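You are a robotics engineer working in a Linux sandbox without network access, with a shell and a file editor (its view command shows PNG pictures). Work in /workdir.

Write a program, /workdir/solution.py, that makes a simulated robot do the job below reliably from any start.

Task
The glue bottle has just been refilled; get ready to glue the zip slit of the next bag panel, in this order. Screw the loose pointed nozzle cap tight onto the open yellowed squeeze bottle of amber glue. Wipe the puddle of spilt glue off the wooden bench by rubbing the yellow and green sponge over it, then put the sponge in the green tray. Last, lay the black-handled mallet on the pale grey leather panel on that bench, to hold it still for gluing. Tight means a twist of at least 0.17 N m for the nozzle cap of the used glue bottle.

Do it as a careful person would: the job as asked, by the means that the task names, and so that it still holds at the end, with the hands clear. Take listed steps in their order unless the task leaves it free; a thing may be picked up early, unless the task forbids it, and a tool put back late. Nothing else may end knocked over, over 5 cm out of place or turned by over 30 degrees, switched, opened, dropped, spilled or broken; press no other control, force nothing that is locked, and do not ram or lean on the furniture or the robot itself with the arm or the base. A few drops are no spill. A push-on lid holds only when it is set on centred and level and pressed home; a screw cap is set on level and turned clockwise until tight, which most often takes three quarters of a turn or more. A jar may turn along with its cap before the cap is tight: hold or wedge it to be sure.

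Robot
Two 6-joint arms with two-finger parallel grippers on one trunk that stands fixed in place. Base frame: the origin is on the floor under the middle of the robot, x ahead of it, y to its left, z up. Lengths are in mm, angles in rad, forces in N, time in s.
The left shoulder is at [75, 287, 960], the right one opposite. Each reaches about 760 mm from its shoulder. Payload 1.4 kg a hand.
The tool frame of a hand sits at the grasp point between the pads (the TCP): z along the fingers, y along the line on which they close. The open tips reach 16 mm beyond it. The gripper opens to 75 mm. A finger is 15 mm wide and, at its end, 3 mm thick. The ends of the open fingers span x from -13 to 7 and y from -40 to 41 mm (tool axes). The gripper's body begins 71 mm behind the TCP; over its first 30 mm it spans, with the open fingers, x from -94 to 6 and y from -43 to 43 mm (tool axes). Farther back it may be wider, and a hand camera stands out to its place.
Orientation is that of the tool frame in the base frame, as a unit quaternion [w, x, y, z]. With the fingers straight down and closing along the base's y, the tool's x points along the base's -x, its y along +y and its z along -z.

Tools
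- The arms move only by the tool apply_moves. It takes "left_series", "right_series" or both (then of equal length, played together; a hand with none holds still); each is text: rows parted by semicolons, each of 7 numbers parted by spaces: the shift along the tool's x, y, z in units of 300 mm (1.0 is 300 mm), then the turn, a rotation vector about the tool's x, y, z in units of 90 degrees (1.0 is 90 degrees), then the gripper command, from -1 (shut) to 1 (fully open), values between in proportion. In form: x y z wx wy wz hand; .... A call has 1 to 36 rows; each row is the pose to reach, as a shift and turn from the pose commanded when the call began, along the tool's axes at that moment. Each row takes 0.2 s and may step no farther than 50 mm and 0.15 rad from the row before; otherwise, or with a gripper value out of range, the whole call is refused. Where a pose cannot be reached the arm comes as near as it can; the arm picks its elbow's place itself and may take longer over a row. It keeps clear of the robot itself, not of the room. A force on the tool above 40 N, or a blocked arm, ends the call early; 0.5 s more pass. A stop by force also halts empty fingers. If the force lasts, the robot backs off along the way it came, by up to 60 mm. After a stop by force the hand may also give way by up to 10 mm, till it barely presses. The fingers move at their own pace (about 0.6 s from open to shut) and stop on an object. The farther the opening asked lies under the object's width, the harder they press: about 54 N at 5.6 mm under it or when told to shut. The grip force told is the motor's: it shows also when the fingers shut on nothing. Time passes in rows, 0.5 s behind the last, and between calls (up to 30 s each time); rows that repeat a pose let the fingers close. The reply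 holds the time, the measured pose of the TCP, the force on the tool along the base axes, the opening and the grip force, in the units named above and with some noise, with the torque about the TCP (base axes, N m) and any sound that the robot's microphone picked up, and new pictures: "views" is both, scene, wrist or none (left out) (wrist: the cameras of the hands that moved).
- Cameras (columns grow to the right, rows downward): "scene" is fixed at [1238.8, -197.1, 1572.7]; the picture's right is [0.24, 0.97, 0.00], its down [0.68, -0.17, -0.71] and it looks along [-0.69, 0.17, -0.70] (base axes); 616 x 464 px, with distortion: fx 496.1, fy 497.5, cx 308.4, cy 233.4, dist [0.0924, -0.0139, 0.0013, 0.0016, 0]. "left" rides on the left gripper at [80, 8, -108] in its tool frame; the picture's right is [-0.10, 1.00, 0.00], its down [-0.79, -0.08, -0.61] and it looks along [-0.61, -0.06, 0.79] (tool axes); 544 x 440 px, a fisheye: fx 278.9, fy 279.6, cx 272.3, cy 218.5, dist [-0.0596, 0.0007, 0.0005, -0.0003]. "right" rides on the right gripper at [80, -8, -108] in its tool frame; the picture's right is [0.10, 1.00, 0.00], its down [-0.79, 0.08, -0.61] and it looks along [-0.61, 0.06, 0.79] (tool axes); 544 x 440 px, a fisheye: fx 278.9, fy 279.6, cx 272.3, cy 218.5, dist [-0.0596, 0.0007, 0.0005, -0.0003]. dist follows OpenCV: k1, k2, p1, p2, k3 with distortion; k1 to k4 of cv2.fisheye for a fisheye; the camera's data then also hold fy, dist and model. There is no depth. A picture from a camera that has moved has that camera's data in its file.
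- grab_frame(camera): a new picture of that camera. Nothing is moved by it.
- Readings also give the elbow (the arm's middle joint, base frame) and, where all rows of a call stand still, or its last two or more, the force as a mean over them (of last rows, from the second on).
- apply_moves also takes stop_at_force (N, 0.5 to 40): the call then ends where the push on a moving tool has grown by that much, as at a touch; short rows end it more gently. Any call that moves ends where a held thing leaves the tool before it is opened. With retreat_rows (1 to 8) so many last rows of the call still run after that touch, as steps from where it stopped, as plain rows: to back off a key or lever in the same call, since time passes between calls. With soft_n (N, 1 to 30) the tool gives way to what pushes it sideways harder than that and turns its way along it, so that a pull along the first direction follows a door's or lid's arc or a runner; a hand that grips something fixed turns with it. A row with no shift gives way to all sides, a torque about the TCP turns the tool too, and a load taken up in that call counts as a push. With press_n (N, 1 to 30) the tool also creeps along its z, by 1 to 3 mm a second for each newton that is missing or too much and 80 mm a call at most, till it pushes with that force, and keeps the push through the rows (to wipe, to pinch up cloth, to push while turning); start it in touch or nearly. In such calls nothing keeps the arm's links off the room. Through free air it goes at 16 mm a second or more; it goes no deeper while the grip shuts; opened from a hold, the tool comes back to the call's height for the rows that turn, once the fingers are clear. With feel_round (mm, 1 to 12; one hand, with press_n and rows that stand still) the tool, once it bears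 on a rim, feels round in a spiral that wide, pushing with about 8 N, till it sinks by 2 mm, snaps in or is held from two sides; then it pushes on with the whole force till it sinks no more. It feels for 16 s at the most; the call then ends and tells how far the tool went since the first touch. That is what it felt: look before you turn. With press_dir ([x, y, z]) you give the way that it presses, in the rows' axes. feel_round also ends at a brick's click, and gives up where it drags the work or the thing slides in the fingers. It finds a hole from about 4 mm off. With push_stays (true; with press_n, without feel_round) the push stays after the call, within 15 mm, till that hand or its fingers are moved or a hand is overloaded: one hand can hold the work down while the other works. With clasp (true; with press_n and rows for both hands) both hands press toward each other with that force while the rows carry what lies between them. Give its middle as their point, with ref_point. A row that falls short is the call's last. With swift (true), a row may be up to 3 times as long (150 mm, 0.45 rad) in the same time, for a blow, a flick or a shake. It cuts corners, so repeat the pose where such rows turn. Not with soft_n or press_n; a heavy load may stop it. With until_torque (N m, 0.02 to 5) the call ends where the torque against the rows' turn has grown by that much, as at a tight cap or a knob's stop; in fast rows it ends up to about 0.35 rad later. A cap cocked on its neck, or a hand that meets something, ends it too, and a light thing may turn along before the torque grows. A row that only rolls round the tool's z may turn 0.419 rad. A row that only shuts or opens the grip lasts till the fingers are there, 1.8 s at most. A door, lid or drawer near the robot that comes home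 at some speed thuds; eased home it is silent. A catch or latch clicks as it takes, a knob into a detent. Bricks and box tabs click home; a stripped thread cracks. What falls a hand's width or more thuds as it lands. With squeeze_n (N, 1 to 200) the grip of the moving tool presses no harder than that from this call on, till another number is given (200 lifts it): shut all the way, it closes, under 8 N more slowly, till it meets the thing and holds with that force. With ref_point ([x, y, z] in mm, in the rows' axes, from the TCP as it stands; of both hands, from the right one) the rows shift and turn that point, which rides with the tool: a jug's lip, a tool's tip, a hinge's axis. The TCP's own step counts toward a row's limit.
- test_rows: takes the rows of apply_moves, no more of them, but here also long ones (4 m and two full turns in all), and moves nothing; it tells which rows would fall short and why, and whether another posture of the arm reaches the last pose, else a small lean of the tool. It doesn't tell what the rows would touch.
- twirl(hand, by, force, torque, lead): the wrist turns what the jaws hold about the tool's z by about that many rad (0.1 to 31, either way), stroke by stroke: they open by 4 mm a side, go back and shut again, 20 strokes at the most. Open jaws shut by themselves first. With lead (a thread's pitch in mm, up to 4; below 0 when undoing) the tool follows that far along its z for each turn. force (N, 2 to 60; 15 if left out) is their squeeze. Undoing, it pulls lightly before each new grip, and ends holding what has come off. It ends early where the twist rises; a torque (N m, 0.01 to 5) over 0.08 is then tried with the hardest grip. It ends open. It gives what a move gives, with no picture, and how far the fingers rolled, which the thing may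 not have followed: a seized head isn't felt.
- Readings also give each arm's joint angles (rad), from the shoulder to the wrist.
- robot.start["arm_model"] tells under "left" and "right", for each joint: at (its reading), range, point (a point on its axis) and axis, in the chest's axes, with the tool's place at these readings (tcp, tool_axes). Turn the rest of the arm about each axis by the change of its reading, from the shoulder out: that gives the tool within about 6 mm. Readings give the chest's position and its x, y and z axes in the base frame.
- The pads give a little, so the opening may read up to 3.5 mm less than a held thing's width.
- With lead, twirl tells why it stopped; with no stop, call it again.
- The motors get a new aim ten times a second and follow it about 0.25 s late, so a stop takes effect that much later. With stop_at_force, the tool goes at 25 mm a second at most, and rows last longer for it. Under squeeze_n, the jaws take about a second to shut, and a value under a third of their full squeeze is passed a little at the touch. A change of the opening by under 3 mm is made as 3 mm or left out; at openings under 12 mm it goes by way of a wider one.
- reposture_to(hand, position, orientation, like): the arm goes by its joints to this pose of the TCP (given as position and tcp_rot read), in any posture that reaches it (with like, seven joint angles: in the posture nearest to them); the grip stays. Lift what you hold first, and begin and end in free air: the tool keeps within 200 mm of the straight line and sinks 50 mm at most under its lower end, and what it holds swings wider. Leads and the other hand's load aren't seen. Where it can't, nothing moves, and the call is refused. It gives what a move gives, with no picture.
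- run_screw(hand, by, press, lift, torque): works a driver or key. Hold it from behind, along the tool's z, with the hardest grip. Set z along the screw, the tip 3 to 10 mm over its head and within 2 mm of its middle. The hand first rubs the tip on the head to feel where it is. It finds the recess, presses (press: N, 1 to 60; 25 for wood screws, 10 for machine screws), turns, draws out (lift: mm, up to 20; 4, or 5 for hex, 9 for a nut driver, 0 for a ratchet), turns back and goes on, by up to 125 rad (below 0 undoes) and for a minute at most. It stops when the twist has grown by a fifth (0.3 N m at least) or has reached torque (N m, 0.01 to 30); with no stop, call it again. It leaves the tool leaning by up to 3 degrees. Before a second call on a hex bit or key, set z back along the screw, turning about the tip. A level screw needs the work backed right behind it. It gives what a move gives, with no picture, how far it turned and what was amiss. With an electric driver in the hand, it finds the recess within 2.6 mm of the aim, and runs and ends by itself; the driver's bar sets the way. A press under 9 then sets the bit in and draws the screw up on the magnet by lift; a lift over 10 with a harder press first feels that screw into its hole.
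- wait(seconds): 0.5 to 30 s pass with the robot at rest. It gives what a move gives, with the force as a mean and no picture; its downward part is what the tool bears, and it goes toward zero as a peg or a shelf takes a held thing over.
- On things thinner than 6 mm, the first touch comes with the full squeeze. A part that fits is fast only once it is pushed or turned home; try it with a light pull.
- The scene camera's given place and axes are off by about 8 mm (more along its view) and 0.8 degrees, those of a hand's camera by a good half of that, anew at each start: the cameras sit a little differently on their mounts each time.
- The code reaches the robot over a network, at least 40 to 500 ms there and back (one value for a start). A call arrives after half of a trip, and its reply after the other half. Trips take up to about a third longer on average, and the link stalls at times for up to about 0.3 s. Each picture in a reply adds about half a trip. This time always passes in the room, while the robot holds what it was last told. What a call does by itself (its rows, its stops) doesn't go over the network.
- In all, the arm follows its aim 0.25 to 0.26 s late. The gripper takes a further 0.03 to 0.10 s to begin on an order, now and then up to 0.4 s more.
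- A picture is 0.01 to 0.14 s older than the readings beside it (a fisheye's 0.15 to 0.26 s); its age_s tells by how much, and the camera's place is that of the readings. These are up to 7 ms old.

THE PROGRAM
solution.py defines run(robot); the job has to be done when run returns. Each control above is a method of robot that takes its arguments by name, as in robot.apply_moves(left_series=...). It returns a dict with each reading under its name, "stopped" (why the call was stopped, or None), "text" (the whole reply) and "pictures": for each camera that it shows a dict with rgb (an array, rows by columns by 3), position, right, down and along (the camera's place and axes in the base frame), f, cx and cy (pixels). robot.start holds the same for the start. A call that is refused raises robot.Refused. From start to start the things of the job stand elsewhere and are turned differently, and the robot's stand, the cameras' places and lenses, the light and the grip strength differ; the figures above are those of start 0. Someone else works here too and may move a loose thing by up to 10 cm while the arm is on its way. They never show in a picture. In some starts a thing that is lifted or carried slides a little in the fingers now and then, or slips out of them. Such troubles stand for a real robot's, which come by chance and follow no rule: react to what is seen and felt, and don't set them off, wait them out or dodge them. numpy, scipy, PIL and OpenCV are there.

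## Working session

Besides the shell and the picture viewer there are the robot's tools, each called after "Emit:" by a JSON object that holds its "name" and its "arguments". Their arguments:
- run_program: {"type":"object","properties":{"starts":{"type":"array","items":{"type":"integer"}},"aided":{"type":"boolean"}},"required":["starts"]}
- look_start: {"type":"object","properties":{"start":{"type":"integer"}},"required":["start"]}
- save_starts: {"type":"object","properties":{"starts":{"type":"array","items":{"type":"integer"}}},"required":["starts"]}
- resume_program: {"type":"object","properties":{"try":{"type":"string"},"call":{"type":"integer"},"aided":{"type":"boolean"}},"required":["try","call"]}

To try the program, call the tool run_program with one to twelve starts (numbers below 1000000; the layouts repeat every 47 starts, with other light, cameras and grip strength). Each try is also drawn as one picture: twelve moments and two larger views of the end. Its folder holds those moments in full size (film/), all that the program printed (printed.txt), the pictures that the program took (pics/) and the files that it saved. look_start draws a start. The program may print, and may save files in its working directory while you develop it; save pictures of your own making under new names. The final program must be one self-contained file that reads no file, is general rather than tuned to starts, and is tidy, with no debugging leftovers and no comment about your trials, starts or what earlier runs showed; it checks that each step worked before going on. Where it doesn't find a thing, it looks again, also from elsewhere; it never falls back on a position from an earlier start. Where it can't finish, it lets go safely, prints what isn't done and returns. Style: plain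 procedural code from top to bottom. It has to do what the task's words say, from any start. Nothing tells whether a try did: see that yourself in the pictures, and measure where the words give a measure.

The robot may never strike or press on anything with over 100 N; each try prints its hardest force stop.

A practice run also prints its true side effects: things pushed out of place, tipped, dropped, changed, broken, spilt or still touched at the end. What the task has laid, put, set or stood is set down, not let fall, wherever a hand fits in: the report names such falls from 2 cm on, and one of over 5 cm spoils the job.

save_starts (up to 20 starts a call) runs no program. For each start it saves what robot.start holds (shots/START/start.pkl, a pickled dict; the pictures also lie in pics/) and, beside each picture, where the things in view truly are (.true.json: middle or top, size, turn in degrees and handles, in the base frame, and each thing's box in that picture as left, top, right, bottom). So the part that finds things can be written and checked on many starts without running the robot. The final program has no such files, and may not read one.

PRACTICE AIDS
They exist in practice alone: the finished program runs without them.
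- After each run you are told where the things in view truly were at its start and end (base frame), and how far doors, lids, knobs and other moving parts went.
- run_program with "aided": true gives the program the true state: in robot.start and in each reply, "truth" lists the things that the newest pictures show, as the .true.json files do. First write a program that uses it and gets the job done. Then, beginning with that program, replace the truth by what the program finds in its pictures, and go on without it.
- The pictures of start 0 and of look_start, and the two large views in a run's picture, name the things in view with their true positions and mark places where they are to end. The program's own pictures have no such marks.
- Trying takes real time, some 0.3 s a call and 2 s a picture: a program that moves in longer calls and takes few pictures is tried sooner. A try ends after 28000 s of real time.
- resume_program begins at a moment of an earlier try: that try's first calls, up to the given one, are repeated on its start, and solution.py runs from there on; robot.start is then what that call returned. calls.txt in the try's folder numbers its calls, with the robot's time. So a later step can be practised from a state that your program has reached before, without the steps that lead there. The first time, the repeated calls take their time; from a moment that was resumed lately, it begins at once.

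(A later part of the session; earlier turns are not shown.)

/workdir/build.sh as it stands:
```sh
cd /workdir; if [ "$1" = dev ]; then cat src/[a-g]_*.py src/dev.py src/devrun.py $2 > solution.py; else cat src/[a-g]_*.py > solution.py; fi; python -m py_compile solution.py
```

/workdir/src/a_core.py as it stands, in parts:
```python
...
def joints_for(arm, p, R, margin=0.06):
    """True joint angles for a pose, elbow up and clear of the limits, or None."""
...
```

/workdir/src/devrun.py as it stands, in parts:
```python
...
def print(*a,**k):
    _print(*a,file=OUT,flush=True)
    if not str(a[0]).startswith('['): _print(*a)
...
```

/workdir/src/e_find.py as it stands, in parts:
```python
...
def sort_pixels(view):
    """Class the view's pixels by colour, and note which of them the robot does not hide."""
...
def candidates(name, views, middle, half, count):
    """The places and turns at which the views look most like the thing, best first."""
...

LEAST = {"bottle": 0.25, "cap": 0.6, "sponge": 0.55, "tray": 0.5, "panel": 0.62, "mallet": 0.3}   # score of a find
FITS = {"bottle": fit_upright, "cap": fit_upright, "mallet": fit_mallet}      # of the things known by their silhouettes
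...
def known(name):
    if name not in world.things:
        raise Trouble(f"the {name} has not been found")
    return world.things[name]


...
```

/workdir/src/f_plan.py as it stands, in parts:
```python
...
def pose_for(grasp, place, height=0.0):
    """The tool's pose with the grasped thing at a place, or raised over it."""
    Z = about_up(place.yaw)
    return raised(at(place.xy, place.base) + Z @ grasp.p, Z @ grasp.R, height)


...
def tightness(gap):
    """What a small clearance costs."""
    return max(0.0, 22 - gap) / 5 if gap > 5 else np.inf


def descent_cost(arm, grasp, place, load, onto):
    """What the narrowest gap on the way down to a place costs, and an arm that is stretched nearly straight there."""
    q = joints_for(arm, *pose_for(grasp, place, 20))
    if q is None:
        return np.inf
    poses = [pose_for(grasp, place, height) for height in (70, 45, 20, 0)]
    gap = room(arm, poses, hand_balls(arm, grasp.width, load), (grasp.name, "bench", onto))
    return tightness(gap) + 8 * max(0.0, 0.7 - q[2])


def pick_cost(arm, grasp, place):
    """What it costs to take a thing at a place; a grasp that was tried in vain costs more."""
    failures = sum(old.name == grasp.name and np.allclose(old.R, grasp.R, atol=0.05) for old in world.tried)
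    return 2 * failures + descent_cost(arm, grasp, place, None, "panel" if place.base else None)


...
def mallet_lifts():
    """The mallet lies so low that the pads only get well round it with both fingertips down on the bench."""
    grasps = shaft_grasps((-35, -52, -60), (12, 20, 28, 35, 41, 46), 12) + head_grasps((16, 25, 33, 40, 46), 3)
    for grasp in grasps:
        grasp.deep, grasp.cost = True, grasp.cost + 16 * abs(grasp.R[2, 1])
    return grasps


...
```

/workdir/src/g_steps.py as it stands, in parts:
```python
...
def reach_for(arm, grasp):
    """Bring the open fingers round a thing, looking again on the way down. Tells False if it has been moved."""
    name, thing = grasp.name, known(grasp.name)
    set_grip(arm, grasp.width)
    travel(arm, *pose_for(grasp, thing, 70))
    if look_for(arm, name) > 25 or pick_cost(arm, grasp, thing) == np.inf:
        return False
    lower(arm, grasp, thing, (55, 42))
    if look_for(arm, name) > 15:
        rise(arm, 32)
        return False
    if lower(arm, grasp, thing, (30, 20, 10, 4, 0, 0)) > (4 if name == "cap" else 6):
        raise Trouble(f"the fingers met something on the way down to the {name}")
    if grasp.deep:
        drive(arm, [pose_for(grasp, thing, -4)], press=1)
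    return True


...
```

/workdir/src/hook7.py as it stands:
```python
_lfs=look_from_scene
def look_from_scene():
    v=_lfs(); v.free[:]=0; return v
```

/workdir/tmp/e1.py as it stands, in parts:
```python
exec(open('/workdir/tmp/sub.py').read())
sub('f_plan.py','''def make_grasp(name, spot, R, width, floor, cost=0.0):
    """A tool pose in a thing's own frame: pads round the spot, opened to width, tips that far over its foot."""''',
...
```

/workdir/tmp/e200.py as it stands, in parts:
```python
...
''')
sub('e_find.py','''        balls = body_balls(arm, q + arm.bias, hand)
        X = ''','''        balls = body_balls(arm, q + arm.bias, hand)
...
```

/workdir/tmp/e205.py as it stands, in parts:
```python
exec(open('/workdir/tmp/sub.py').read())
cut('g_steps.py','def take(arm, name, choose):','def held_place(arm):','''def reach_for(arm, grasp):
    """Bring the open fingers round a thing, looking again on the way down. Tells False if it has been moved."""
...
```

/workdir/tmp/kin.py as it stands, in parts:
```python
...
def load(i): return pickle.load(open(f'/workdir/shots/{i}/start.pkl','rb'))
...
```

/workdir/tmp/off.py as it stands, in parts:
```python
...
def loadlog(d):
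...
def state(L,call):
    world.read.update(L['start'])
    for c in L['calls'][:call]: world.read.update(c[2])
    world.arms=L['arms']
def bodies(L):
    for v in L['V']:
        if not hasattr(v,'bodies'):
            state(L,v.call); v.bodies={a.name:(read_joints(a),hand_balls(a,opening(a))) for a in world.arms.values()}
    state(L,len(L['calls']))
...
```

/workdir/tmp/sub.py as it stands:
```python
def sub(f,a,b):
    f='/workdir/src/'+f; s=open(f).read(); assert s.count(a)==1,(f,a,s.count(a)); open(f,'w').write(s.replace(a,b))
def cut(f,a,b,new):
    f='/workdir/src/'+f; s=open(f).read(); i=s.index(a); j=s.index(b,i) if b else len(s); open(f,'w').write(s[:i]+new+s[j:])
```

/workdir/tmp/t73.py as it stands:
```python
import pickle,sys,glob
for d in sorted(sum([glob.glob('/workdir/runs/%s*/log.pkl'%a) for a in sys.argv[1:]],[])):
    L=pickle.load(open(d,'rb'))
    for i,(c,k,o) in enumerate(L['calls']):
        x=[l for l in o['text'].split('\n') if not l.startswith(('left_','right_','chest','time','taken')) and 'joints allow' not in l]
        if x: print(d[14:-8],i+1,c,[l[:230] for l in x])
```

```bash
cd /workdir && cat > tmp/e207.py <<'EOF'
exec(open('/workdir/tmp/sub.py').read())
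sub('f_plan.py','''    return tightness(gap) + 8 * max(0.0, 0.7 - q[2])
''','''    return tightness(gap) + np.interp(q[2], (0.38, 0.62, 0.7), (10, 0.7, 0))
''')
EOF
python tmp/e207.py; python tmp/t114.py 0 > tmp/a0.txt & python tmp/t114.py 1 > tmp/a1.txt; wait; cat tmp/a0.txt tmp/a1.txt | sort -n | grep slide | cut -c1-220
cat > tmp/t208.py <<'EOF'
exec(open('/workdir/tmp/off.py').read())
for run in sys.argv[1:]:
    L=loadlog(run); bodies(L)
    c=[l for l in L['looks'] if l[1]=='panel'][0]
    V=[L['scene']]+[L['by'][k] for k in c[2] if k]; state(L,c[0])
    V=[sort_pixels(v) for v in V]
    print(run,[(t.xy.round(),round(float(t.score),2),round(float(t.seen),2)) for t in candidates('panel',V,*WHOLE_BENCH,12) if np.linalg.norm(t.xy-c[5]['xy'])>100][:3],
      [(t.xy.round(),round(float(t.score),2)) for t in candidates('panel',V[:1],*WHOLE_BENCH,12) if np.linalg.norm(t.xy-c[5]['xy'])>100][:1])
    del L,V
EOF
python tmp/t208.py 058_start801 058_start802 058_start803 058_start804 058_start805 055_start705 055_start719 055_start736 055_start738 055_start742
```

```text
0 10  slide head s-106 lean 50 roll -14 by [-40.   0.] 0; LIFT head s-109 lean 46 roll -0 ex 0.1 0.1s
2 15  slide head s-111 lean 41 roll 14 by [-40.   0.] 40; LIFT head s-109 lean 46 roll -0 ex 0.1 0.3s
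6 15  slide shaft s18 lean 38 roll 0 by [-160.    0.] -80; LIFT head s-109 lean 46 roll -0 ex 0.1 2.3s
8 56  slide head s-109 lean 16 roll -0 by [0. 0.] 20; LIFT shaft s-61 lean 46 roll 0 ex 1.8 0.1s
9 39  slide head s-111 lean 41 roll -14 by [-40.   0.] 20; LIFT shaft s-61 lean 46 roll 0 ex 1.8 0.1s
10 15  slide hook s-100 lean 52 roll 0 by [-160. -160.] 0; LIFT head s-109 lean 46 roll -0 ex 0.1 0.2s
13 40  slide shaft s-51 lean 40 roll -14 by [-80. -40.] 40; LIFT shaft s-61 lean 46 roll 0 ex 1.8 1.4s
14 25  slide shaft s-36 lean 38 roll 0 by [-40.   0.] 0; LIFT head s-109 lean 46 roll -0 ex 0.1 0.1s
22 32  slide shaft s18 lean 38 roll 0 by [-160.    0.] -60; LIFT head s-109 lean 33 roll 0 ex 0.3 3.2s
23 24  slide head s-109 lean 28 roll 0 by [ -40. -160.] 20; LIFT head s-109 lean 40 roll -0 ex 0.3 1.5s
26 26  slide shaft s-49 lean 12 roll 0 by [40.  0.] 0; LIFT shaft s-69 lean 46 roll 0 ex 3.0 1.5s
27 15  slide head s-109 lean 28 roll 0 by [-80.  40.] 80; LIFT head s-109 lean 46 roll -0 ex 0.1 0.9s
28 18  slide head s-109 lean 28 roll 0 by [-40.   0.] 80; LIFT head s-109 lean 40 roll -0 ex 0.0 0.9s
29 26  slide hook s-98 lean 46 roll 0 by [-40.   0.] 0; LIFT shaft s-69 lean 46 roll 0 ex 3.0 0.1s
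31 40  slide shaft s-39 lean 18 roll -14 by [  0. -40.] 40; LIFT shaft s-61 lean 46 roll 0 ex 1.8 0.6s
33 40  slide head s-109 lean 28 roll 0 by [-40.   0.] 20; LIFT shaft s-61 lean 46 roll 0 ex 1.8 0.2s
37 38  slide shaft s-49 lean 12 roll 0 by [-40. -40.] 20; LIFT shaft s-61 lean 46 roll 0 ex 1.8 0.4s
38 40  slide shaft s56 lean 26 roll 0 by [-120.  120.] 80; LIFT shaft s-61 lean 46 roll 0 ex 1.8 4.9s
40 15  slide head s-109 lean 39 roll -0 by [-120. -160.] 20; LIFT head s-109 lean 40 roll -0 ex 2.3 2.8s
058_start801 [] []
058_start802 [] []
058_start803 [] []
058_start804 [] [(array([ 272., -554.]), 0.44)]
058_start805 [] []
055_start705 [] []
055_start719 [] []
055_start736 [] []
055_start738 [] []
055_start742 [] []
```

```bash
cd /workdir && cat > tmp/e209.py <<'EOF'
exec(open('/workdir/tmp/sub.py').read())
sub('e_find.py','"panel": 0.62','"panel": 0.42')
EOF
python tmp/e209.py; sed -i 's/WHOLE_BENCH,12/WHOLE_BENCH,70/g' tmp/t208.py; python tmp/t208.py 058_start801 058_start804 055_start705 055_start719; sh build.sh dev src/hook7.py
```

```text
058_start801 [(array([928., 434.]), 0.21, 0.9), (array([632., -62.]), 0.18, 0.97), (array([648., -94.]), 0.18, 0.97)] [(array([ 272., -618.]), 0.35)]
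058_start804 [(array([904., 442.]), 0.23, 0.91), (array([876., 454.]), 0.23, 0.91), (array([856., 478.]), 0.21, 0.91)] [(array([ 272., -554.]), 0.44)]
055_start705 [(array([928., 426.]), 0.22, 0.9), (array([704., 122.]), 0.19, 0.97), (array([764., 102.]), 0.18, 0.96)] [(array([ 272., -650.]), 0.23)]
055_start719 [(array([912., 426.]), 0.22, 0.9), (array([644., 146.]), 0.19, 0.97), (array([888., 446.]), 0.21, 0.9)] [(array([592., -70.]), 0.19)]
```

Emit:
{"name": "run_program", "arguments": {"starts": [1001,802,806,807,808,822]}}

```text
start 1001: the program ran to its end; ended at 633 s after 347 calls; force stops 1, the hardest at 40 N; side effects: none; picture: runs/061_start1001/film.png
truly, at the start (base frame, mm): used glue bottle middle [456.0, -46.0, 819.0], turned 175.0 degrees; sponge middle [418.0, 196.0, 776.0]; tray for finished tags top [575.0, 428.0, 763.0], turned 50.0 degrees; two-faced mallet middle [618.0, -212.0, 772.0], turned -129.0 degrees; top panel of the left pile middle [650.0, 64.0, 763.0], its own corners [[611.0, 179.0, 764.0], [549.0, -3.0, 762.0], [674.0, -46.0, 763.0], [736.0, 136.0, 762.0]], 100% lying open; nozzle cap of the used glue bottle middle [440.0, -260.0, 793.0], turned -90.0 degrees
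truly, at the end (base frame, mm): used glue bottle middle [468.0, -69.0, 819.0], turned 168.0 degrees; sponge middle [574.0, 425.0, 780.0]; tray for finished tags top [575.0, 428.0, 763.0], turned 50.0 degrees; two-faced mallet middle [644.0, 110.0, 773.0], turned 163.0 degrees; top panel of the left pile middle [652.0, 65.0, 761.0], its own corners [[610.0, 179.0, 761.0], [551.0, -4.0, 761.0], [677.0, -44.0, 761.0], [736.0, 138.0, 761.0]], 100% lying open; tray for finished tags middle [575.0, 428.0, 772.0], turned 50.0 degrees; glue brush middle [485.0, -676.0, 765.0], turned -87.0 degrees; lid of the glue pot middle [510.0, -750.0, 818.0], turned -90.0 degrees; nozzle cap of the used glue bottle middle [468.0, -69.0, 898.0], turned -149.0 degrees; glue pot middle [510.0, -750.0, 791.0], turned -90.0 degrees; nozzle cap of the new glue bottle middle [650.0, -750.0, 898.0], turned -70.0 degrees; crepe rubber block middle [690.0, -670.0, 769.0], turned -70.0 degrees; blunt bone folder middle [770.0, -529.0, 763.0], turned -78.0 degrees; pencil middle [730.0, 460.0, 764.0], turned -80.0 degrees; new glue bottle middle [650.0, -750.0, 819.0], turned -70.0 degrees
truly, parts that move: drying fan speed dial turns from 0 (shut) to 120 (open) degrees: 0 at the start, 0 to 0 on the way, 0 at the end
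the right arm stopped: stopped in row 3 (right hand): the force on the tool passed its limit at 40 N (the readings are from after the stop); the commanded pose is now the measured one; trying again
Done: cap tight, spill wiped, sponge in the tray, mallet on the panel.

start 802: the program ran to its end; ended at 467 s after 275 calls; force stops 0; side effects: none; picture: runs/061_start802/film.png
truly, at the start (base frame, mm): used glue bottle middle [403.0, -237.0, 819.0], turned 91.0 degrees; sponge middle [451.0, 107.0, 776.0]; tray for finished tags top [515.0, 328.0, 763.0], turned 165.0 degrees; two-faced mallet middle [691.0, -289.0, 772.0], turned 128.0 degrees; top panel of the left pile middle [650.0, -36.0, 763.0], its own corners [[611.0, 78.0, 764.0], [549.0, -103.0, 762.0], [674.0, -146.0, 763.0], [736.0, 36.0, 762.0]], 100% lying open; nozzle cap of the used glue bottle middle [440.0, -360.0, 793.0], turned -90.0 degrees; tray for finished tags middle [515.0, 328.0, 772.0], turned 165.0 degrees
truly, at the end (base frame, mm): used glue bottle middle [400.0, -240.0, 819.0], turned 94.0 degrees; sponge middle [518.0, 326.0, 780.0]; tray for finished tags top [515.0, 328.0, 763.0], turned 165.0 degrees; two-faced mallet middle [644.0, -3.0, 773.0], turned 161.0 degrees; top panel of the left pile middle [650.0, -36.0, 761.0], its own corners [[611.0, 79.0, 761.0], [549.0, -103.0, 761.0], [674.0, -146.0, 761.0], [736.0, 36.0, 761.0]], 100% lying open; nozzle cap of the used glue bottle middle [400.0, -240.0, 898.0], turned -147.0 degrees; tray for finished tags middle [515.0, 328.0, 772.0], turned 165.0 degrees; glue brush middle [485.0, -776.0, 765.0], turned -87.0 degrees; pencil middle [730.0, 360.0, 764.0], turned -80.0 degrees
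truly, parts that move: drying fan speed dial turns from 0 (shut) to 120 (open) degrees: 0 at the start, 0 to 0 on the way, 0 at the end
Done: cap tight, spill wiped, sponge in the tray, mallet on the panel.

start 806: the program ran to its end; ended at 446 s after 259 calls; force stops 0; side effects: none; picture: runs/061_start806/film.png
truly, at the start (base frame, mm): used glue bottle middle [378.0, -188.0, 819.0], turned 117.0 degrees; sponge middle [469.0, 206.0, 776.0]; tray for finished tags top [575.0, 391.0, 763.0], turned 71.0 degrees; two-faced mallet middle [671.0, -324.0, 772.0], turned 99.0 degrees; top panel of the left pile middle [650.0, 14.0, 763.0], its own corners [[611.0, 128.0, 764.0], [549.0, -53.0, 762.0], [674.0, -96.0, 763.0], [736.0, 86.0, 762.0]], 100% lying open; nozzle cap of the used glue bottle middle [440.0, -310.0, 793.0], turned -90.0 degrees; glue brush middle [485.0, -726.0, 765.0], turned -87.0 degrees; lid of the glue pot middle [510.0, -800.0, 818.0], turned -90.0 degrees
truly, at the end (base frame, mm): used glue bottle middle [377.0, -187.0, 819.0], turned 116.0 degrees; sponge middle [573.0, 388.0, 780.0]; tray for finished tags top [575.0, 391.0, 763.0], turned 71.0 degrees; two-faced mallet middle [641.0, 50.0, 773.0], turned 160.0 degrees; top panel of the left pile middle [651.0, 14.0, 761.0], its own corners [[612.0, 129.0, 761.0], [550.0, -52.0, 761.0], [675.0, -95.0, 761.0], [737.0, 86.0, 761.0]], 100% lying open; nozzle cap of the used glue bottle middle [377.0, -187.0, 898.0], turned -146.0 degrees; tray for finished tags middle [575.0, 391.0, 772.0], turned 71.0 degrees; glue brush middle [485.0, -726.0, 765.0], turned -87.0 degrees; lid of the glue pot middle [510.0, -800.0, 818.0], turned -90.0 degrees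; pencil middle [730.0, 410.0, 764.0], turned -80.0 degrees; glue pot middle [510.0, -800.0, 791.0], turned -90.0 degrees
truly, parts that move: drying fan speed dial turns from 0 (shut) to 120 (open) degrees: 0 at the start, 0 to 0 on the way, 0 at the end; drying fan vanes turns from 0 (shut) to 180 (open) degrees: 0 at the start, 0 to 0 on the way, 0 at the end
Done: cap tight, spill wiped, sponge in the tray, mallet on the panel.

start 807: the program ran to its end; ended at 593 s after 302 calls; force stops 0; side effects: none; picture: runs/061_start807/film.png
truly, at the start (base frame, mm): used glue bottle middle [398.0, -229.0, 819.0], turned 179.0 degrees; sponge middle [388.0, 92.0, 776.0]; tray for finished tags top [489.0, 381.0, 763.0], turned -53.0 degrees; two-faced mallet middle [563.0, -487.0, 772.0], turned -18.0 degrees; top panel of the left pile middle [650.0, -36.0, 763.0], its own corners [[611.0, 78.0, 764.0], [549.0, -103.0, 762.0], [674.0, -146.0, 763.0], [736.0, 36.0, 762.0]], 100% lying open; nozzle cap of the used glue bottle middle [440.0, -360.0, 793.0], turned -90.0 degrees; tray for finished tags middle [489.0, 381.0, 772.0], turned -53.0 degrees
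truly, at the end (base frame, mm): used glue bottle middle [396.0, -230.0, 819.0], turned 170.0 degrees; sponge middle [487.0, 379.0, 780.0]; tray for finished tags top [489.0, 381.0, 763.0], turned -53.0 degrees; two-faced mallet middle [644.0, -11.0, 773.0], turned 160.0 degrees; top panel of the left pile middle [654.0, -35.0, 761.0], its own corners [[612.0, 78.0, 761.0], [554.0, -102.0, 761.0], [680.0, -144.0, 761.0], [738.0, 39.0, 761.0]], 100% lying open; nozzle cap of the used glue bottle middle [396.0, -230.0, 898.0], turned -159.0 degrees; tray for finished tags middle [489.0, 381.0, 772.0], turned -53.0 degrees; glue brush middle [485.0, -776.0, 765.0], turned -87.0 degrees; pencil middle [730.0, 360.0, 764.0], turned -80.0 degrees
truly, parts that move: drying fan speed dial turns from 0 (shut) to 120 (open) degrees: 0 at the start, 0 to 0 on the way, 0 at the end
Done: cap tight, spill wiped, sponge in the tray, mallet on the panel.

start 808: the program ran to its end; ended at 552 s after 317 calls; force stops 0; side effects: none; picture: runs/061_start808/film.png
truly, at the start (base frame, mm): used glue bottle middle [475.0, -159.0, 819.0], turned -161.0 degrees; sponge middle [395.0, 144.0, 776.0]; tray for finished tags top [483.0, 345.0, 763.0], turned 128.0 degrees; two-faced mallet middle [799.0, -340.0, 772.0], turned 43.0 degrees; top panel of the left pile middle [650.0, 14.0, 763.0], its own corners [[611.0, 128.0, 764.0], [549.0, -53.0, 762.0], [674.0, -96.0, 763.0], [736.0, 86.0, 762.0]], 100% lying open; nozzle cap of the used glue bottle middle [440.0, -310.0, 793.0], turned -90.0 degrees; glue brush middle [485.0, -726.0, 765.0], turned -87.0 degrees; tray for finished tags middle [483.0, 345.0, 772.0], turned 128.0 degrees
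truly, at the end (base frame, mm): used glue bottle middle [473.0, -158.0, 819.0], turned -164.0 degrees; sponge middle [483.0, 344.0, 780.0]; tray for finished tags top [483.0, 345.0, 763.0], turned 128.0 degrees; two-faced mallet middle [647.0, 46.0, 773.0], turned 153.0 degrees; top panel of the left pile middle [651.0, 14.0, 761.0], its own corners [[611.0, 129.0, 761.0], [549.0, -52.0, 761.0], [674.0, -95.0, 761.0], [737.0, 86.0, 761.0]], 100% lying open; tray for finished tags middle [483.0, 345.0, 772.0], turned 128.0 degrees; nozzle cap of the used glue bottle middle [473.0, -158.0, 898.0], turned -153.0 degrees; glue brush middle [485.0, -726.0, 765.0], turned -87.0 degrees; lid of the glue pot middle [510.0, -800.0, 818.0], turned -90.0 degrees; pencil middle [730.0, 410.0, 764.0], turned -80.0 degrees; glue pot middle [510.0, -800.0, 791.0], turned -90.0 degrees
Done: cap tight, spill wiped, sponge in the tray, mallet on the panel.

start 822: the program ran to its end; ended at 601 s after 343 calls; force stops 0; side effects: none; picture: runs/061_start822/film.png
truly, at the start (base frame, mm): used glue bottle middle [487.0, -142.0, 819.0], turned 19.0 degrees; sponge middle [421.0, 293.0, 776.0]; tray for finished tags top [527.0, 455.0, 763.0], turned 1.0 degrees; two-faced mallet middle [697.0, -235.0, 772.0], turned 68.0 degrees; top panel of the left pile middle [650.0, 64.0, 763.0], its own corners [[611.0, 178.0, 764.0], [549.0, -3.0, 762.0], [674.0, -46.0, 763.0], [736.0, 136.0, 762.0]], 100% lying open; nozzle cap of the used glue bottle middle [440.0, -260.0, 793.0], turned -90.0 degrees; glue brush middle [485.0, -676.0, 765.0], turned -87.0 degrees; lid of the glue pot middle [510.0, -750.0, 818.0], turned -90.0 degrees; glue pot middle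 [510.0, -750.0, 791.0], turned -90.0 degrees; tray for finished tags middle [527.0, 455.0, 772.0], turned 1.0 degrees
truly, at the end (base frame, mm): used glue bottle middle [484.0, -143.0, 819.0], turned 17.0 degrees; sponge middle [524.0, 454.0, 780.0]; tray for finished tags top [527.0, 455.0, 763.0], turned 1.0 degrees; two-faced mallet middle [636.0, 101.0, 773.0], turned 168.0 degrees; top panel of the left pile middle [650.0, 64.0, 761.0], its own corners [[611.0, 178.0, 761.0], [549.0, -3.0, 761.0], [674.0, -46.0, 761.0], [736.0, 136.0, 761.0]], 100% lying open; tray for finished tags middle [527.0, 455.0, 772.0], turned 1.0 degrees; nozzle cap of the used glue bottle middle [484.0, -143.0, 898.0], turned -172.0 degrees; glue brush middle [485.0, -676.0, 765.0], turned -87.0 degrees; lid of the glue pot middle [510.0, -750.0, 818.0], turned -90.0 degrees; glue pot middle [510.0, -750.0, 791.0], turned -90.0 degrees; nozzle cap of the new glue bottle middle [650.0, -750.0, 898.0], turned -70.0 degrees; pencil middle [730.0, 460.0, 764.0], turned -80.0 degrees; crepe rubber block middle [690.0, -670.0, 769.0], turned -70.0 degrees; new glue bottle middle [650.0, -750.0, 819.0], turned -70.0 degrees; steel star stamp middle [480.0, -819.0, 767.0], turned -90.0 degrees; blunt bone folder middle [770.0, -529.0, 763.0], turned -78.0 degrees
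Done: cap tight, spill wiped, sponge in the tray, mallet on the panel.
```

```bash
cd /workdir && awk '/sponge_in_tray/{f=1} f' runs/061_start1001/out.txt | cut -c1-260 | grep -v "route left\|bias left" | head -60; python tmp/t73.py 061 | cut -c1-200
```

```text
[286] sponge_in_tray  -> True  
[286] usable  -> [G(mallet p[-46.   2.  24.] z[ 0.57 -0.2  -0.79] c11.6), G(mallet p[-43.   0.  20.] z[ 0.66  0.   -0.75] c9.2), G(mallet p[-47.   2.  24.] z[ 0.66 -0.18 -0.73] c9.0), G(mallet p[-111.   38.   24.] z[ 0.17 -0.72 -0.67] c10.5)]  2.0s
[287] route right [ 640. -356.   89.] lift 0.00
[289]    bias right [-3.9  4.9 -0.8  2.3  3.2  0.6] 246
[290] check_on [mallet] [view(right,True), view(scene,True)] -> 8.80 mal=0.36/0.66 bot=0.30/0.76 tra!-0.07 pan=0.65 | mal:0.35/0.66 now P([ 595.8 -235.8] 142 b0 s0.57 f0.72 v0.94) true  1.9s
[292] lower right G(mallet p[-109.   32.   19.] z[ 0.   -0.72 -0.69] c4.5) P([ 595.8 -235.8] 142 b0 s0.57 f0.72 v0.94) [55, 42] -> 34.89 tcp[ 650.4 -340.    54. ] op54.1 F[3.4, -1.2, -0.8]  
[293]    bias right [-6.2  0.9 -0.4  0.2 -0.2  0.1] 150
[294] check_on [mallet] [view(right,True), view(scene,True)] -> 2.38 mal=0.25/0.65 bot=0.24/0.72 tra!-0.04 pan=0.48 | mal:- now P([ 594.5 -236.7] 143 b0 s0.57 f0.72 v0.94) true  1.9s
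[297] anchor right -> None adrift False 
the right arm stopped: stopped in row 3 (right hand): the force on the tool passed its limit at 40 N (the readings are from after the stop); the commanded pose is now the measured one; trying again
[299] route right [ 400. -440.  235.] lift 0.00
[309] route right [ 400. -100.  235.] lift 0.00
[311]    bias right [12.4  7.5 10.8  0.6 -1.2  0.7] 512
[311] route right [ 520. -220.  235.] lift 0.00
[313]    bias right [-0.9  2.9 -1.2  0.6  0.2  1.1] 537
[313] route right [ 400. -440.  235.] lift 0.00
[315]    bias right [ 1.3 -0.3  0.1  0.2 -0.  -0.3] 533
[316] cap_on_bottle  -> True None 
[316] take_stock  -> None bottleP([457.5 -83.7] 0 b0 s0.43 f0.72 v0.95) true 
 trayP([580.2 406.3] 47 b0 s0.76 f1.00 v0.97) true 
 panelP([636.2  44.2] 69 b0 s0.87 f1.00 v0.97) true 
 malletP([ 601.1 -231.2] 138 b0 s0.60 f0.74 v0.94) true 
 capP([457.5 -83.7] 0 b106) true 
[] 5.4s
[316] usable  -> [G(mallet p[-46.   2.  24.] z[ 0.57 -0.2  -0.79] c11.5), G(mallet p[-43.   0.  20.] z[ 0.66  0.   -0.75] c9.2), G(mallet p[-47.   2.  24.] z[ 0.66 -0.18 -0.73] c9.0), G(mallet p[-111.   38.   24.] z[ 0.17 -0.72 -0.67] c10.5)]  1.8s
[317] route right [ 637. -354.   89.] lift 0.00
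[319]    bias right [-3.1 -3.1 -0.4 -0.4  1.5 -1.7] 274
[320] check_on [mallet] [view(right,True), view(scene,True)] -> 8.21 mal=0.35/0.65 bot=0.30/0.76 tra!-0.08 pan=0.65 | mal:0.41/0.74 now P([ 596.2 -233.7] 141 b0 s0.60 f0.74 v0.94) true  1.8s
[322] lower right G(mallet p[-109.   32.   19.] z[ 0.   -0.72 -0.69] c4.5) P([ 596.2 -233.7] 141 b0 s0.60 f0.74 v0.94) [55, 42] -> 47.85 tcp[ 653.4 -339.4   67. ] op54.1 F[-8.8, 1.9, 0.6]  
[323]    bias right [-3.3  0.4 -0.  -0.2  0.2  0.1] 173
[324] check_on [mallet] [view(right,True), view(scene,True)] -> 1.81 mal=0.24/0.64 bot=0.24/0.73 tra!-0.05 pan=0.56 | mal:0.36/0.62 now P([ 594.7 -232.8] 141 b0 s0.60 f0.74 v0.94) true  2.0s
[330] lower right G(mallet p[-109.   32.   19.] z[ 0.   -0.72 -0.69] c4.5) P([ 594.7 -232.8] 141 b0 s0.60 f0.74 v0.94) [30, 20, 10, 0] -> 4.07 tcp[ 658.6 -326.9   23.2] op54.1 F[-8.9, 2.7, 1.2]  
[332] shut_on right G(mallet p[-109.   32.   19.] z[ 0.   -0.72 -0.69] c4.5) -> None tcp[ 659.1 -326.8   16.6] op30.6 F[-11.2, 2.0, 3.3]  
[333] check_hold right -> None tcp[ 640.4 -358.4   89.4] op30.4 F[11.4, -2.5, -3.0] 
[333] route right [560. -11.  52.] lift 0.30
[335] check_hold right -> None tcp[555.7 -12.7  57.1] op30.4 F[-4.2, -4.6, -2.1] 
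[336]    bias right [ 4.4  3.5 -1.8  0.1  0.4  2. ] 84
[337] check_on [panel] [view(right,True), view(scene,True)] -> 0.00 pan=0.76 bot=0.26/0.69 tra!0.00 | pan:0.77/1.00 now P([636.2  44.2] 69 b0 s0.87 f1.00 v0.97) true  
[340] lower right G(mallet p[-109.   32.   17.] z[ 0.   -0.72 -0.69] c4.5) P([637.8  75.8] 69 b3) [20, 10, 4, 1] -> 15.53 tcp[573.4  -8.   35.6] op30.4 F[-1.9, 0.5, 1.0]  
[342] let_go right P([644.4  83.5] 68 b3) -> None tcp[567.2 -11.7  21.5] op54.5 F[-2.2, -1.3, 1.6] 
[343] route right [ 520. -220.  235.] lift 0.07
[345]    bias right [-0.5  2.7  3.7  0.8 -0.6 -0.7] 531
[346] route right [ 400. -440.  235.] lift 0.00
[347] check_on [mallet] [view(right,True), view(scene,True)] -> 11.79 mal!0.07/0.77 bot=0.14/0.68 tra!0.00 pan=0.76 | mal:0.68/0.78 now P([639.2  89.8] 72 b3) true  1.8s
[347] lay_mallet  -> None overhang -14 P([639.2  89.8] 72 b3)P([636.2  44.2] 69 b0 s0.87 f1.00 v0.97) 10.0s
Done: cap tight, spill wiped, sponge in the tray, mallet on the panel.
[347] cpu 54 pictures 66 time 632.7
061_start1001 296 apply_moves ['stops so far: 1, the hardest at 40 N', 'stopped in row 3 (right hand): the force on the tool passed its limit at 40 N (the readings are from after the stop); the comman
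061_start1001 297 reposture_to ['stops so far: 1, the hardest at 40 N']
061_start1001 298 apply_moves ['stops so far: 1, the hardest at 40 N']
061_start1001 299 apply_moves ['stops so far: 1, the hardest at 40 N']
061_start1001 300 apply_moves ['stops so far: 1, the hardest at 40 N']
061_start1001 301 apply_moves ['stops so far: 1, the hardest at 40 N']
061_start1001 302 apply_moves ['stops so far: 1, the hardest at 40 N']
061_start1001 303 apply_moves ['stops so far: 1, the hardest at 40 N']
061_start1001 304 apply_moves ['stops so far: 1, the hardest at 40 N']
061_start1001 306 apply_moves ['stops so far: 1, the hardest at 40 N']
061_start1001 308 apply_moves ['stops so far: 1, the hardest at 40 N']
061_start1001 310 apply_moves ['stops so far: 1, the hardest at 40 N']
061_start1001 312 apply_moves ['stops so far: 1, the hardest at 40 N']
061_start1001 314 apply_moves ['stops so far: 1, the hardest at 40 N']
061_start1001 317 apply_moves ['stops so far: 1, the hardest at 40 N']
061_start1001 318 apply_moves ['stops so far: 1, the hardest at 40 N']
061_start1001 321 apply_moves ['stops so far: 1, the hardest at 40 N']
061_start1001 322 apply_moves ['stops so far: 1, the hardest at 40 N']
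061_start1001 325 apply_moves ['stops so far: 1, the hardest at 40 N']
061_start1001 326 apply_moves ['stops so far: 1, the hardest at 40 N']
061_start1001 327 apply_moves ['stops so far: 1, the hardest at 40 N']
061_start1001 328 apply_moves ['stops so far: 1, the hardest at 40 N']
061_start1001 329 apply_moves ['stops so far: 1, the hardest at 40 N']
061_start1001 330 apply_moves ['stops so far: 1, the hardest at 40 N']
061_start1001 331 apply_moves ['stops so far: 1, the hardest at 40 N']
061_start1001 332 apply_moves ['stops so far: 1, the hardest at 40 N']
061_start1001 333 apply_moves ['stops so far: 1, the hardest at 40 N']
061_start1001 334 apply_moves ['stops so far: 1, the hardest at 40 N']
061_start1001 335 apply_moves ['stops so far: 1, the hardest at 40 N']
061_start1001 338 apply_moves ['stops so far: 1, the hardest at 40 N']
061_start1001 339 apply_moves ['stops so far: 1, the hardest at 40 N']
061_start1001 340 apply_moves ['stops so far: 1, the hardest at 40 N']
061_start1001 341 apply_moves ['stops so far: 1, the hardest at 40 N']
061_start1001 342 apply_moves ['stops so far: 1, the hardest at 40 N']
061_start1001 343 apply_moves ['stops so far: 1, the hardest at 40 N']
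061_start1001 344 apply_moves ['stops so far: 1, the hardest at 40 N']
061_start1001 347 apply_moves ['stops so far: 1, the hardest at 40 N']
```

```bash
cd /workdir && cat > tmp/t210.py <<'EOF'
import glob,re,sys,pickle
from types import SimpleNamespace
for f in sorted(sum([glob.glob('/workdir/runs/%s*/out.txt'%a) for a in sys.argv[1:]],[])):
    L=open(f).read().split('\n'); run=f.split('/')[3]; C=None
    for i,l in enumerate(L):
        m=re.search(r'\[(\d+)\] shut_on right G\(mallet p\[([^\]]*)\] z\[([^\]]*)\].*tcp\[([^\]]*)\] op([\d.]+)',l)
        if not m: continue
        p=[float(x) for x in m[2].split()]; ev=[]; lifted=False
        for k in L[i+1:]:
            if 'take_stock' in k: break
            if 'let_go' in k: ev.append('rel z '+re.search(r'tcp\[([^\]]*)\]',k)[1].split()[2]); break
            if 'check_hold' in k: lifted=True
            if 'lower right' in k: ev.append('low '+re.search(r'-> ([-\d.]+)',k)[1])
        if lifted and abs(p[1])>15 and ev:
            C=C or pickle.load(open(f.replace('out.txt','log.pkl'),'rb'))['calls']
            print(run,p,'z',m[4].split()[2],'grip',C[int(m[1])-1][2]['right_gripper_force'],ev[:2])
EOF
python tmp/t210.py 05 061 | cut -c1-200
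```

```text
051_start470 [-107.0, 38.0, 24.0] z 24.8 grip 53.8 ['low 1.26', 'rel z 23.9']
051_start488 [-109.0, 31.0, 20.0] z 20.7 grip 49.7 ['low 1.44', 'rel z 20.9']
051_start662 [-109.0, 31.0, 20.0] z 19.1 grip 50.9 ['low -0.03', 'rel z 18.6']
052_start307 [-111.0, 34.0, 25.0] z 23.6 grip 51.8 ['low 2.50', 'rel z 24.8']
052_start472 [-111.0, 38.0, 24.0] z 21.7 grip 53.9 ['low -0.01', 'rel z 24.5']
053_start707 [-109.0, 32.0, 19.0] z 17.3 grip 54.8 ['low 4.27', 'rel z 20.4']
053_start711 [-109.0, 32.0, 19.0] z 16.9 grip 57.8 ['low 5.52', 'rel z 16.9']
053_start715 [-109.0, 32.0, 19.0] z 16.5 grip 55.0 ['low 2.98', 'rel z 17.9']
053_start727 [-109.0, 31.0, 20.0] z 17.8 grip 59.2 ['low 6.44', 'rel z 19.1']
053_start733 [-109.0, 31.0, 20.0] z 17.4 grip 54.0 ['low 2.95', 'rel z 18.7']
054_start728 [-109.0, 32.0, 19.0] z 16.6 grip 57.1 ['low 1.70', 'rel z 19.2']
054_start732 [-109.0, 32.0, 19.0] z 17. grip 58.4 ['low 5.31', 'rel z 17.']
055_start705 [-109.0, 32.0, 19.0] z 17.4 grip 53.8 ['low 0.38', 'rel z 17.2']
055_start719 [-109.0, 32.0, 19.0] z 16.7 grip 53.8 ['low 1.22', 'rel z 16.7']
055_start734 [-109.0, 32.0, 19.0] z 17.6 grip 50.6 ['low 4.00', 'rel z 19.8']
056_start752 [-109.0, 32.0, 19.0] z 17. grip 53.9 ['low 5.96', 'rel z 19.1']
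056_start779 [-109.0, 32.0, 19.0] z 16.3 grip 58.6 ['low 2.50', 'rel z 17.2']
058_start1001 [-109.0, 32.0, 19.0] z 16.4 grip 53.6 ['low 31.17', 'low 32.22']
058_start801 [-109.0, 32.0, 19.0] z 16.8 grip 54.1 ['low 7.95', 'rel z 17.5']
058_start803 [-109.0, 31.0, 20.0] z 17.7 grip 50.6 ['low 3.69', 'rel z 17.8']
058_start804 [-109.0, 31.0, 20.0] z 17.2 grip 50.6 ['low 4.29', 'rel z 18.4']
058_start805 [-109.0, 32.0, 19.0] z 17.3 grip 58.2 ['low 6.14', 'rel z 16.7']
061_start1001 [-109.0, 32.0, 19.0] z 16.6 grip 54.2 ['low 15.53', 'rel z 21.5']
061_start806 [-109.0, 31.0, 20.0] z 18.5 grip 59.7 ['low 1.20', 'rel z 19.3']
061_start822 [-109.0, 31.0, 20.0] z 17.5 grip 58.2 ['low -0.73', 'rel z 18.1']
```

```bash
cd /workdir && cat > solution.py <<'EOF'
import numpy as np
def run(robot):
    r=robot.start
    goal=np.array([0.05182,0.03059,0.06541,-0.01550,0.01033,0.01503])
    def mv(t,n,tag):
        nonlocal r
        rows=[np.r_[t*k/n,0.44] for k in list(range(1,n+1))+[n]]
        r=robot.apply_moves(right_series='; '.join(' '.join('%.5f'%v for v in row) for row in rows))
        print(tag,n,r['right_joint angles'],r['right_position'],r['right_wrist_force'],r['right_torque'],[l[:90] for l in r['text'].split('\n') if 'reach' in l or 'stopped' in l])
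    for k in range(8): mv(goal/8,1,'step')
    for n in (10,6,4,3,2):
        mv(-goal,10,'back'); mv(goal,n,'go')
EOF
```

```text
(no output)
```

Emit:
{"name": "resume_program", "arguments": {"try": "058_start1001", "call": 283}}

```text
start 1001: the program ran to its end; ended at 535 s after 18 calls; force stops 4, the hardest at 40 N; side effects: mallet is still touched; picture: runs/062_start1001/film.png
truly, at the start (base frame, mm): used glue bottle middle [456.0, -46.0, 819.0], turned 175.0 degrees; sponge middle [418.0, 196.0, 776.0]; tray for finished tags top [575.0, 428.0, 763.0], turned 50.0 degrees; two-faced mallet middle [618.0, -212.0, 772.0], turned -129.0 degrees; top panel of the left pile middle [650.0, 64.0, 763.0], its own corners [[611.0, 179.0, 764.0], [549.0, -3.0, 762.0], [674.0, -46.0, 763.0], [736.0, 136.0, 762.0]], 100% lying open; nozzle cap of the used glue bottle middle [440.0, -260.0, 793.0], turned -90.0 degrees
truly, at the end (base frame, mm): used glue bottle middle [444.0, -69.0, 819.0], turned 168.0 degrees; sponge middle [574.0, 425.0, 780.0]; tray for finished tags top [575.0, 428.0, 763.0], turned 50.0 degrees; two-faced mallet middle [618.0, -212.0, 772.0], turned -129.0 degrees; top panel of the left pile middle [650.0, 64.0, 763.0], its own corners [[611.0, 179.0, 764.0], [549.0, -3.0, 762.0], [674.0, -46.0, 763.0], [736.0, 136.0, 762.0]], 100% lying open; tray for finished tags middle [575.0, 428.0, 772.0], turned 50.0 degrees; nozzle cap of the used glue bottle middle [444.0, -69.0, 898.0], turned -151.0 degrees; crepe rubber block middle [690.0, -670.0, 769.0], turned -70.0 degrees; pencil middle [730.0, 460.0, 764.0], turned -80.0 degrees; new glue bottle middle [650.0, -750.0, 819.0], turned -70.0 degrees
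0.0, 0.539, 0.791, 0.866, -1.0] [680.4, -312.8, 813.5] [-7.8, 1.7, -4.5] [0.0, 0.08, 0.02] ['stopped in row 2 (right hand): the force on the tool passed its limit at 40 N (the reading']
step 1 [-0.148, 1.302, 0.0, 0.513, 0.77, 0.866, -1.0] [690.5, -313.7, 826.4] [10.3, -2.6, -1.5] [-0.01, 0.06, 0.05] []
step 1 [-0.147, 1.276, 0.0, 0.532, 0.75, 0.866, -0.997] [693.2, -313.2, 836.7] [-11.6, 2.2, -1.3] [-0.01, -0.09, 0.03] []
step 1 [-0.147, 1.281, 0.0, 0.517, 0.759, 0.867, -0.997] [693.9, -312.7, 837.9] [-13.4, 2.0, 1.4] [-0.03, -0.09, 0.01] []
step 1 [-0.147, 1.297, 0.0, 0.508, 0.761, 0.867, -0.995] [693.3, -312.6, 831.1] [4.7, -1.4, 1.0] [0.04, 0.04, 0.06] []
step 1 [-0.143, 1.318, 0.0, 0.539, 0.773, 0.867, -0.995] [681.9, -309.6, 806.4] [-2.7, 0.2, -1.1] [0.0, 0.03, 0.02] ['stopped in row 2 (right hand): the force on the tool passed its limit at 40 N (the reading']
step 1 [-0.143, 1.304, 0.0, 0.55, 0.744, 0.867, -0.995] [687.4, -310.2, 814.8] [13.8, -3.0, -1.0] [0.0, 0.1, 0.0] []
step 1 [-0.143, 1.297, 0.0, 0.565, 0.738, 0.867, -0.993] [685.7, -309.8, 813.0] [-7.3, 2.0, -0.9] [-0.03, -0.02, 0.02] []
back 10 [-0.148, 1.271, 0.0, 0.538, 0.77, 0.866, -0.998] [689.2, -313.8, 836.2] [4.1, -0.7, -0.3] [-0.02, 0.06, -0.05] []
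go 10 [-0.143, 1.295, 0.0, 0.532, 0.757, 0.866, -0.998] [689.6, -310.9, 824.5] [-5.7, 0.7, 0.7] [-0.03, 0.01, -0.02] []
back 10 [-0.148, 1.278, 0.0, 0.541, 0.768, 0.866, -0.998] [687.8, -314.0, 831.0] [-3.3, 1.3, -1.3] [-0.02, -0.01, -0.03] []
go 6 [-0.147, 1.323, 0.0, 0.55, 0.757, 0.867, -1.0] [681.6, -311.7, 801.6] [-2.6, 0.1, -0.7] [-0.04, 0.0, 0.0] ['stopped in row 7 (right hand): the force on the tool passed its limit at 40 N (the reading']
back 10 [-0.152, 1.269, 0.0, 0.565, 0.761, 0.864, -1.011] [686.2, -315.5, 828.9] [3.5, -0.4, 0.2] [0.01, 0.02, 0.0] []
go 4 [-0.147, 1.293, 0.0, 0.546, 0.759, 0.864, -1.002] [686.3, -312.3, 820.5] [-13.0, 3.2, 0.6] [0.05, -0.07, 0.04] []
back 10 [-0.154, 1.285, 0.0, 0.548, 0.77, 0.864, -1.002] [685.2, -315.6, 824.2] [13.2, -2.4, -2.1] [0.0, 0.11, 0.0] []
go 3 [-0.148, 1.299, 0.0, 0.538, 0.756, 0.866, -1.0] [688.4, -313.4, 820.9] [-16.2, 3.9, 1.2] [-0.02, -0.04, -0.01] []
back 10 [-0.15, 1.326, 0.0, 0.534, 0.789, 0.866, -1.002] [678.1, -312.5, 802.1] [13.9, -3.3, -2.4] [0.04, 0.14, 0.03] ['stopped in row 5 (right hand): the force on the tool passed its limit at 40 N (the reading']
go 2 [-0.145, 1.323, 0.0, 0.555, 0.749, 0.874, -0.997] [682.7, -311.7, 800.0] [-13.6, 1.6, -0.1] [-0.01, -0.11, 0.02] []
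```

```bash
cd /workdir && cp tmp/m_new.txt tmp/m_mid.txt; cp tmp/s_new.txt tmp/s_mid.txt; sed -i 's/(0.38, 0.62, 0.7), (10, 0.7, 0))/(0.38, 0.56, 0.68), (14, 6, 0))/' tmp/t206.py; python tmp/t206.py m new > tmp/m_new.txt & python tmp/t206.py s new > tmp/s_new.txt; wait; for k in m s; do diff tmp/${k}_mid.txt tmp/${k}_new.txt | grep -v "^[0-9-]" | cut -c1-200; echo; done; grep -o "q0\.[3456][0-9]" tmp/m_new.txt tmp/s_new.txt | sort | uniq -c
cat > tmp/t211.py <<'EOF'
exec(open('/workdir/tmp/off.py').read())
L=loadlog('061_start1001'); bodies(L); state(L,286); arm=world.arms['right']
m=SimpleNamespace(name='mallet',xy=np.array([601.1,-231.2]),yaw=np.radians(138.5),base=0.)
for g in mallet_lifts():
    q=joints_for(arm,*pose_for(g,m,20))
    if q is not None and g.cost<8: print(g.p.round(),g.cost,q)
EOF
python tmp/t211.py
```

```text
< 16  LIFT shaft s-58 lean 28 roll 0 ex 0.3 q1.41 put q0.68 oh -18
> 16  LIFT shaft s-58 lean 28 roll 0 ex 0.1 q1.41 put q0.68 oh -18
< 19  LIFT shaft s-59 lean 35 roll 0 ex 0.3 q1.32 put q0.89 oh -22
> 19  LIFT shaft s-58 lean 28 roll 0 ex 0.1 q1.07 put q0.68 oh -18
< 22  slide shaft s18 lean 38 roll 0 q0.97 by [-160.    0.] -60; LIFT head s-109 lean 33 roll 0 ex 0.3 q0.73 put q0.70 oh -22
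> 22  slide shaft s18 lean 38 roll 0 q0.97 by [-160.    0.] -60; LIFT head s-109 lean 33 roll 0 ex 0.1 q0.73 put q0.70 oh -22
< 24  LIFT shaft s-58 lean 28 roll 0 ex 0.3 q1.32 put q0.68 oh -18
< 25  LIFT shaft s-69 lean 46 roll 0 ex 2.2 q0.69 put q0.65 oh -21
> 24  LIFT shaft s-58 lean 28 roll 0 ex 0.1 q1.32 put q0.68 oh -18
> 25  LIFT shaft s-69 lean 46 roll 0 ex 2.5 q0.69 put q0.78 oh -11
< 43  LIFT head s-109 lean 46 roll -0 ex 1.2 q1.85 put q0.78 oh -22
> 43  LIFT head s-109 lean 40 roll -0 ex 1.2 q1.73 put q0.70 oh -23


      4 tmp/m_new.txt:q0.68
     12 tmp/m_new.txt:q0.69
[-28.  -0.  20.] 2.35 [0.14 1.17 0.74 0.9  1.94 0.8 ]
[-27.  -0.  20.] 2.5833333333333335 [0.17 1.06 0.99 0.68 2.04 0.8 ]
[-45.   2.  24.] 6.870750329594683 [0.03 1.1  0.87 0.75 1.64 0.78]
[-45.  -0.  20.] 0.9333333333333333 [0.12 1.28 0.53 1.   1.93 0.78]
[-43.   2.  24.] 7.13741699626135 [0.07 0.98 1.13 0.52 1.76 0.8 ]
[-44.  -0.  20.] 1.1666666666666667 [0.15 1.12 0.88 0.72 2.03 0.77]
[-41.   2.  24.] 7.370750329594683 [0.1  0.92 1.3  0.34 1.86 0.81]
[-40.   2.  24.] 7.5707503295946825 [0.13 0.88 1.42 0.19 1.95 0.81]
[-53.   2.  24.] 7.537416996261349 [0.02 1.14 0.8  0.79 1.64 0.77]
[-51.   2.  24.] 7.804083662928017 [0.05 1.01 1.08 0.54 1.75 0.79]
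[-52.  -0.  20.] 1.8333333333333335 [0.14 1.15 0.82 0.75 2.02 0.76]
[-109.   31.   20.] 4.333333333333333 [-0.15  1.33  0.48  0.9   1.   -0.87]
[-109.   32.   19.] 4.533333333333333 [-0.17  1.21  0.77  0.66  0.91 -0.85]
```

```bash
cd /workdir && cat > tmp/e212.py <<'EOF'
exec(open('/workdir/tmp/sub.py').read())
sub('f_plan.py','(0.38, 0.62, 0.7), (10, 0.7, 0))','(0.38, 0.56, 0.68), (14, 6, 0))')
sub('g_steps.py','''looking again on the way down. Tells False if it has been moved."""
    name, thing = grasp.name, known(grasp.name)
''','''looking again on the way down. Tells False if it lies otherwise."""
    name, thing = grasp.name, known(grasp.name)
    cost = pick_cost(arm, grasp, thing)
''')
sub('g_steps.py','pick_cost(arm, grasp, thing) == np.inf:','pick_cost(arm, grasp, thing) > cost + 3:')
EOF
python tmp/e212.py; sh build.sh dev src/hook7.py; awk 'length>120' src/[a-g]_*.py
```

```text
(no output)
```

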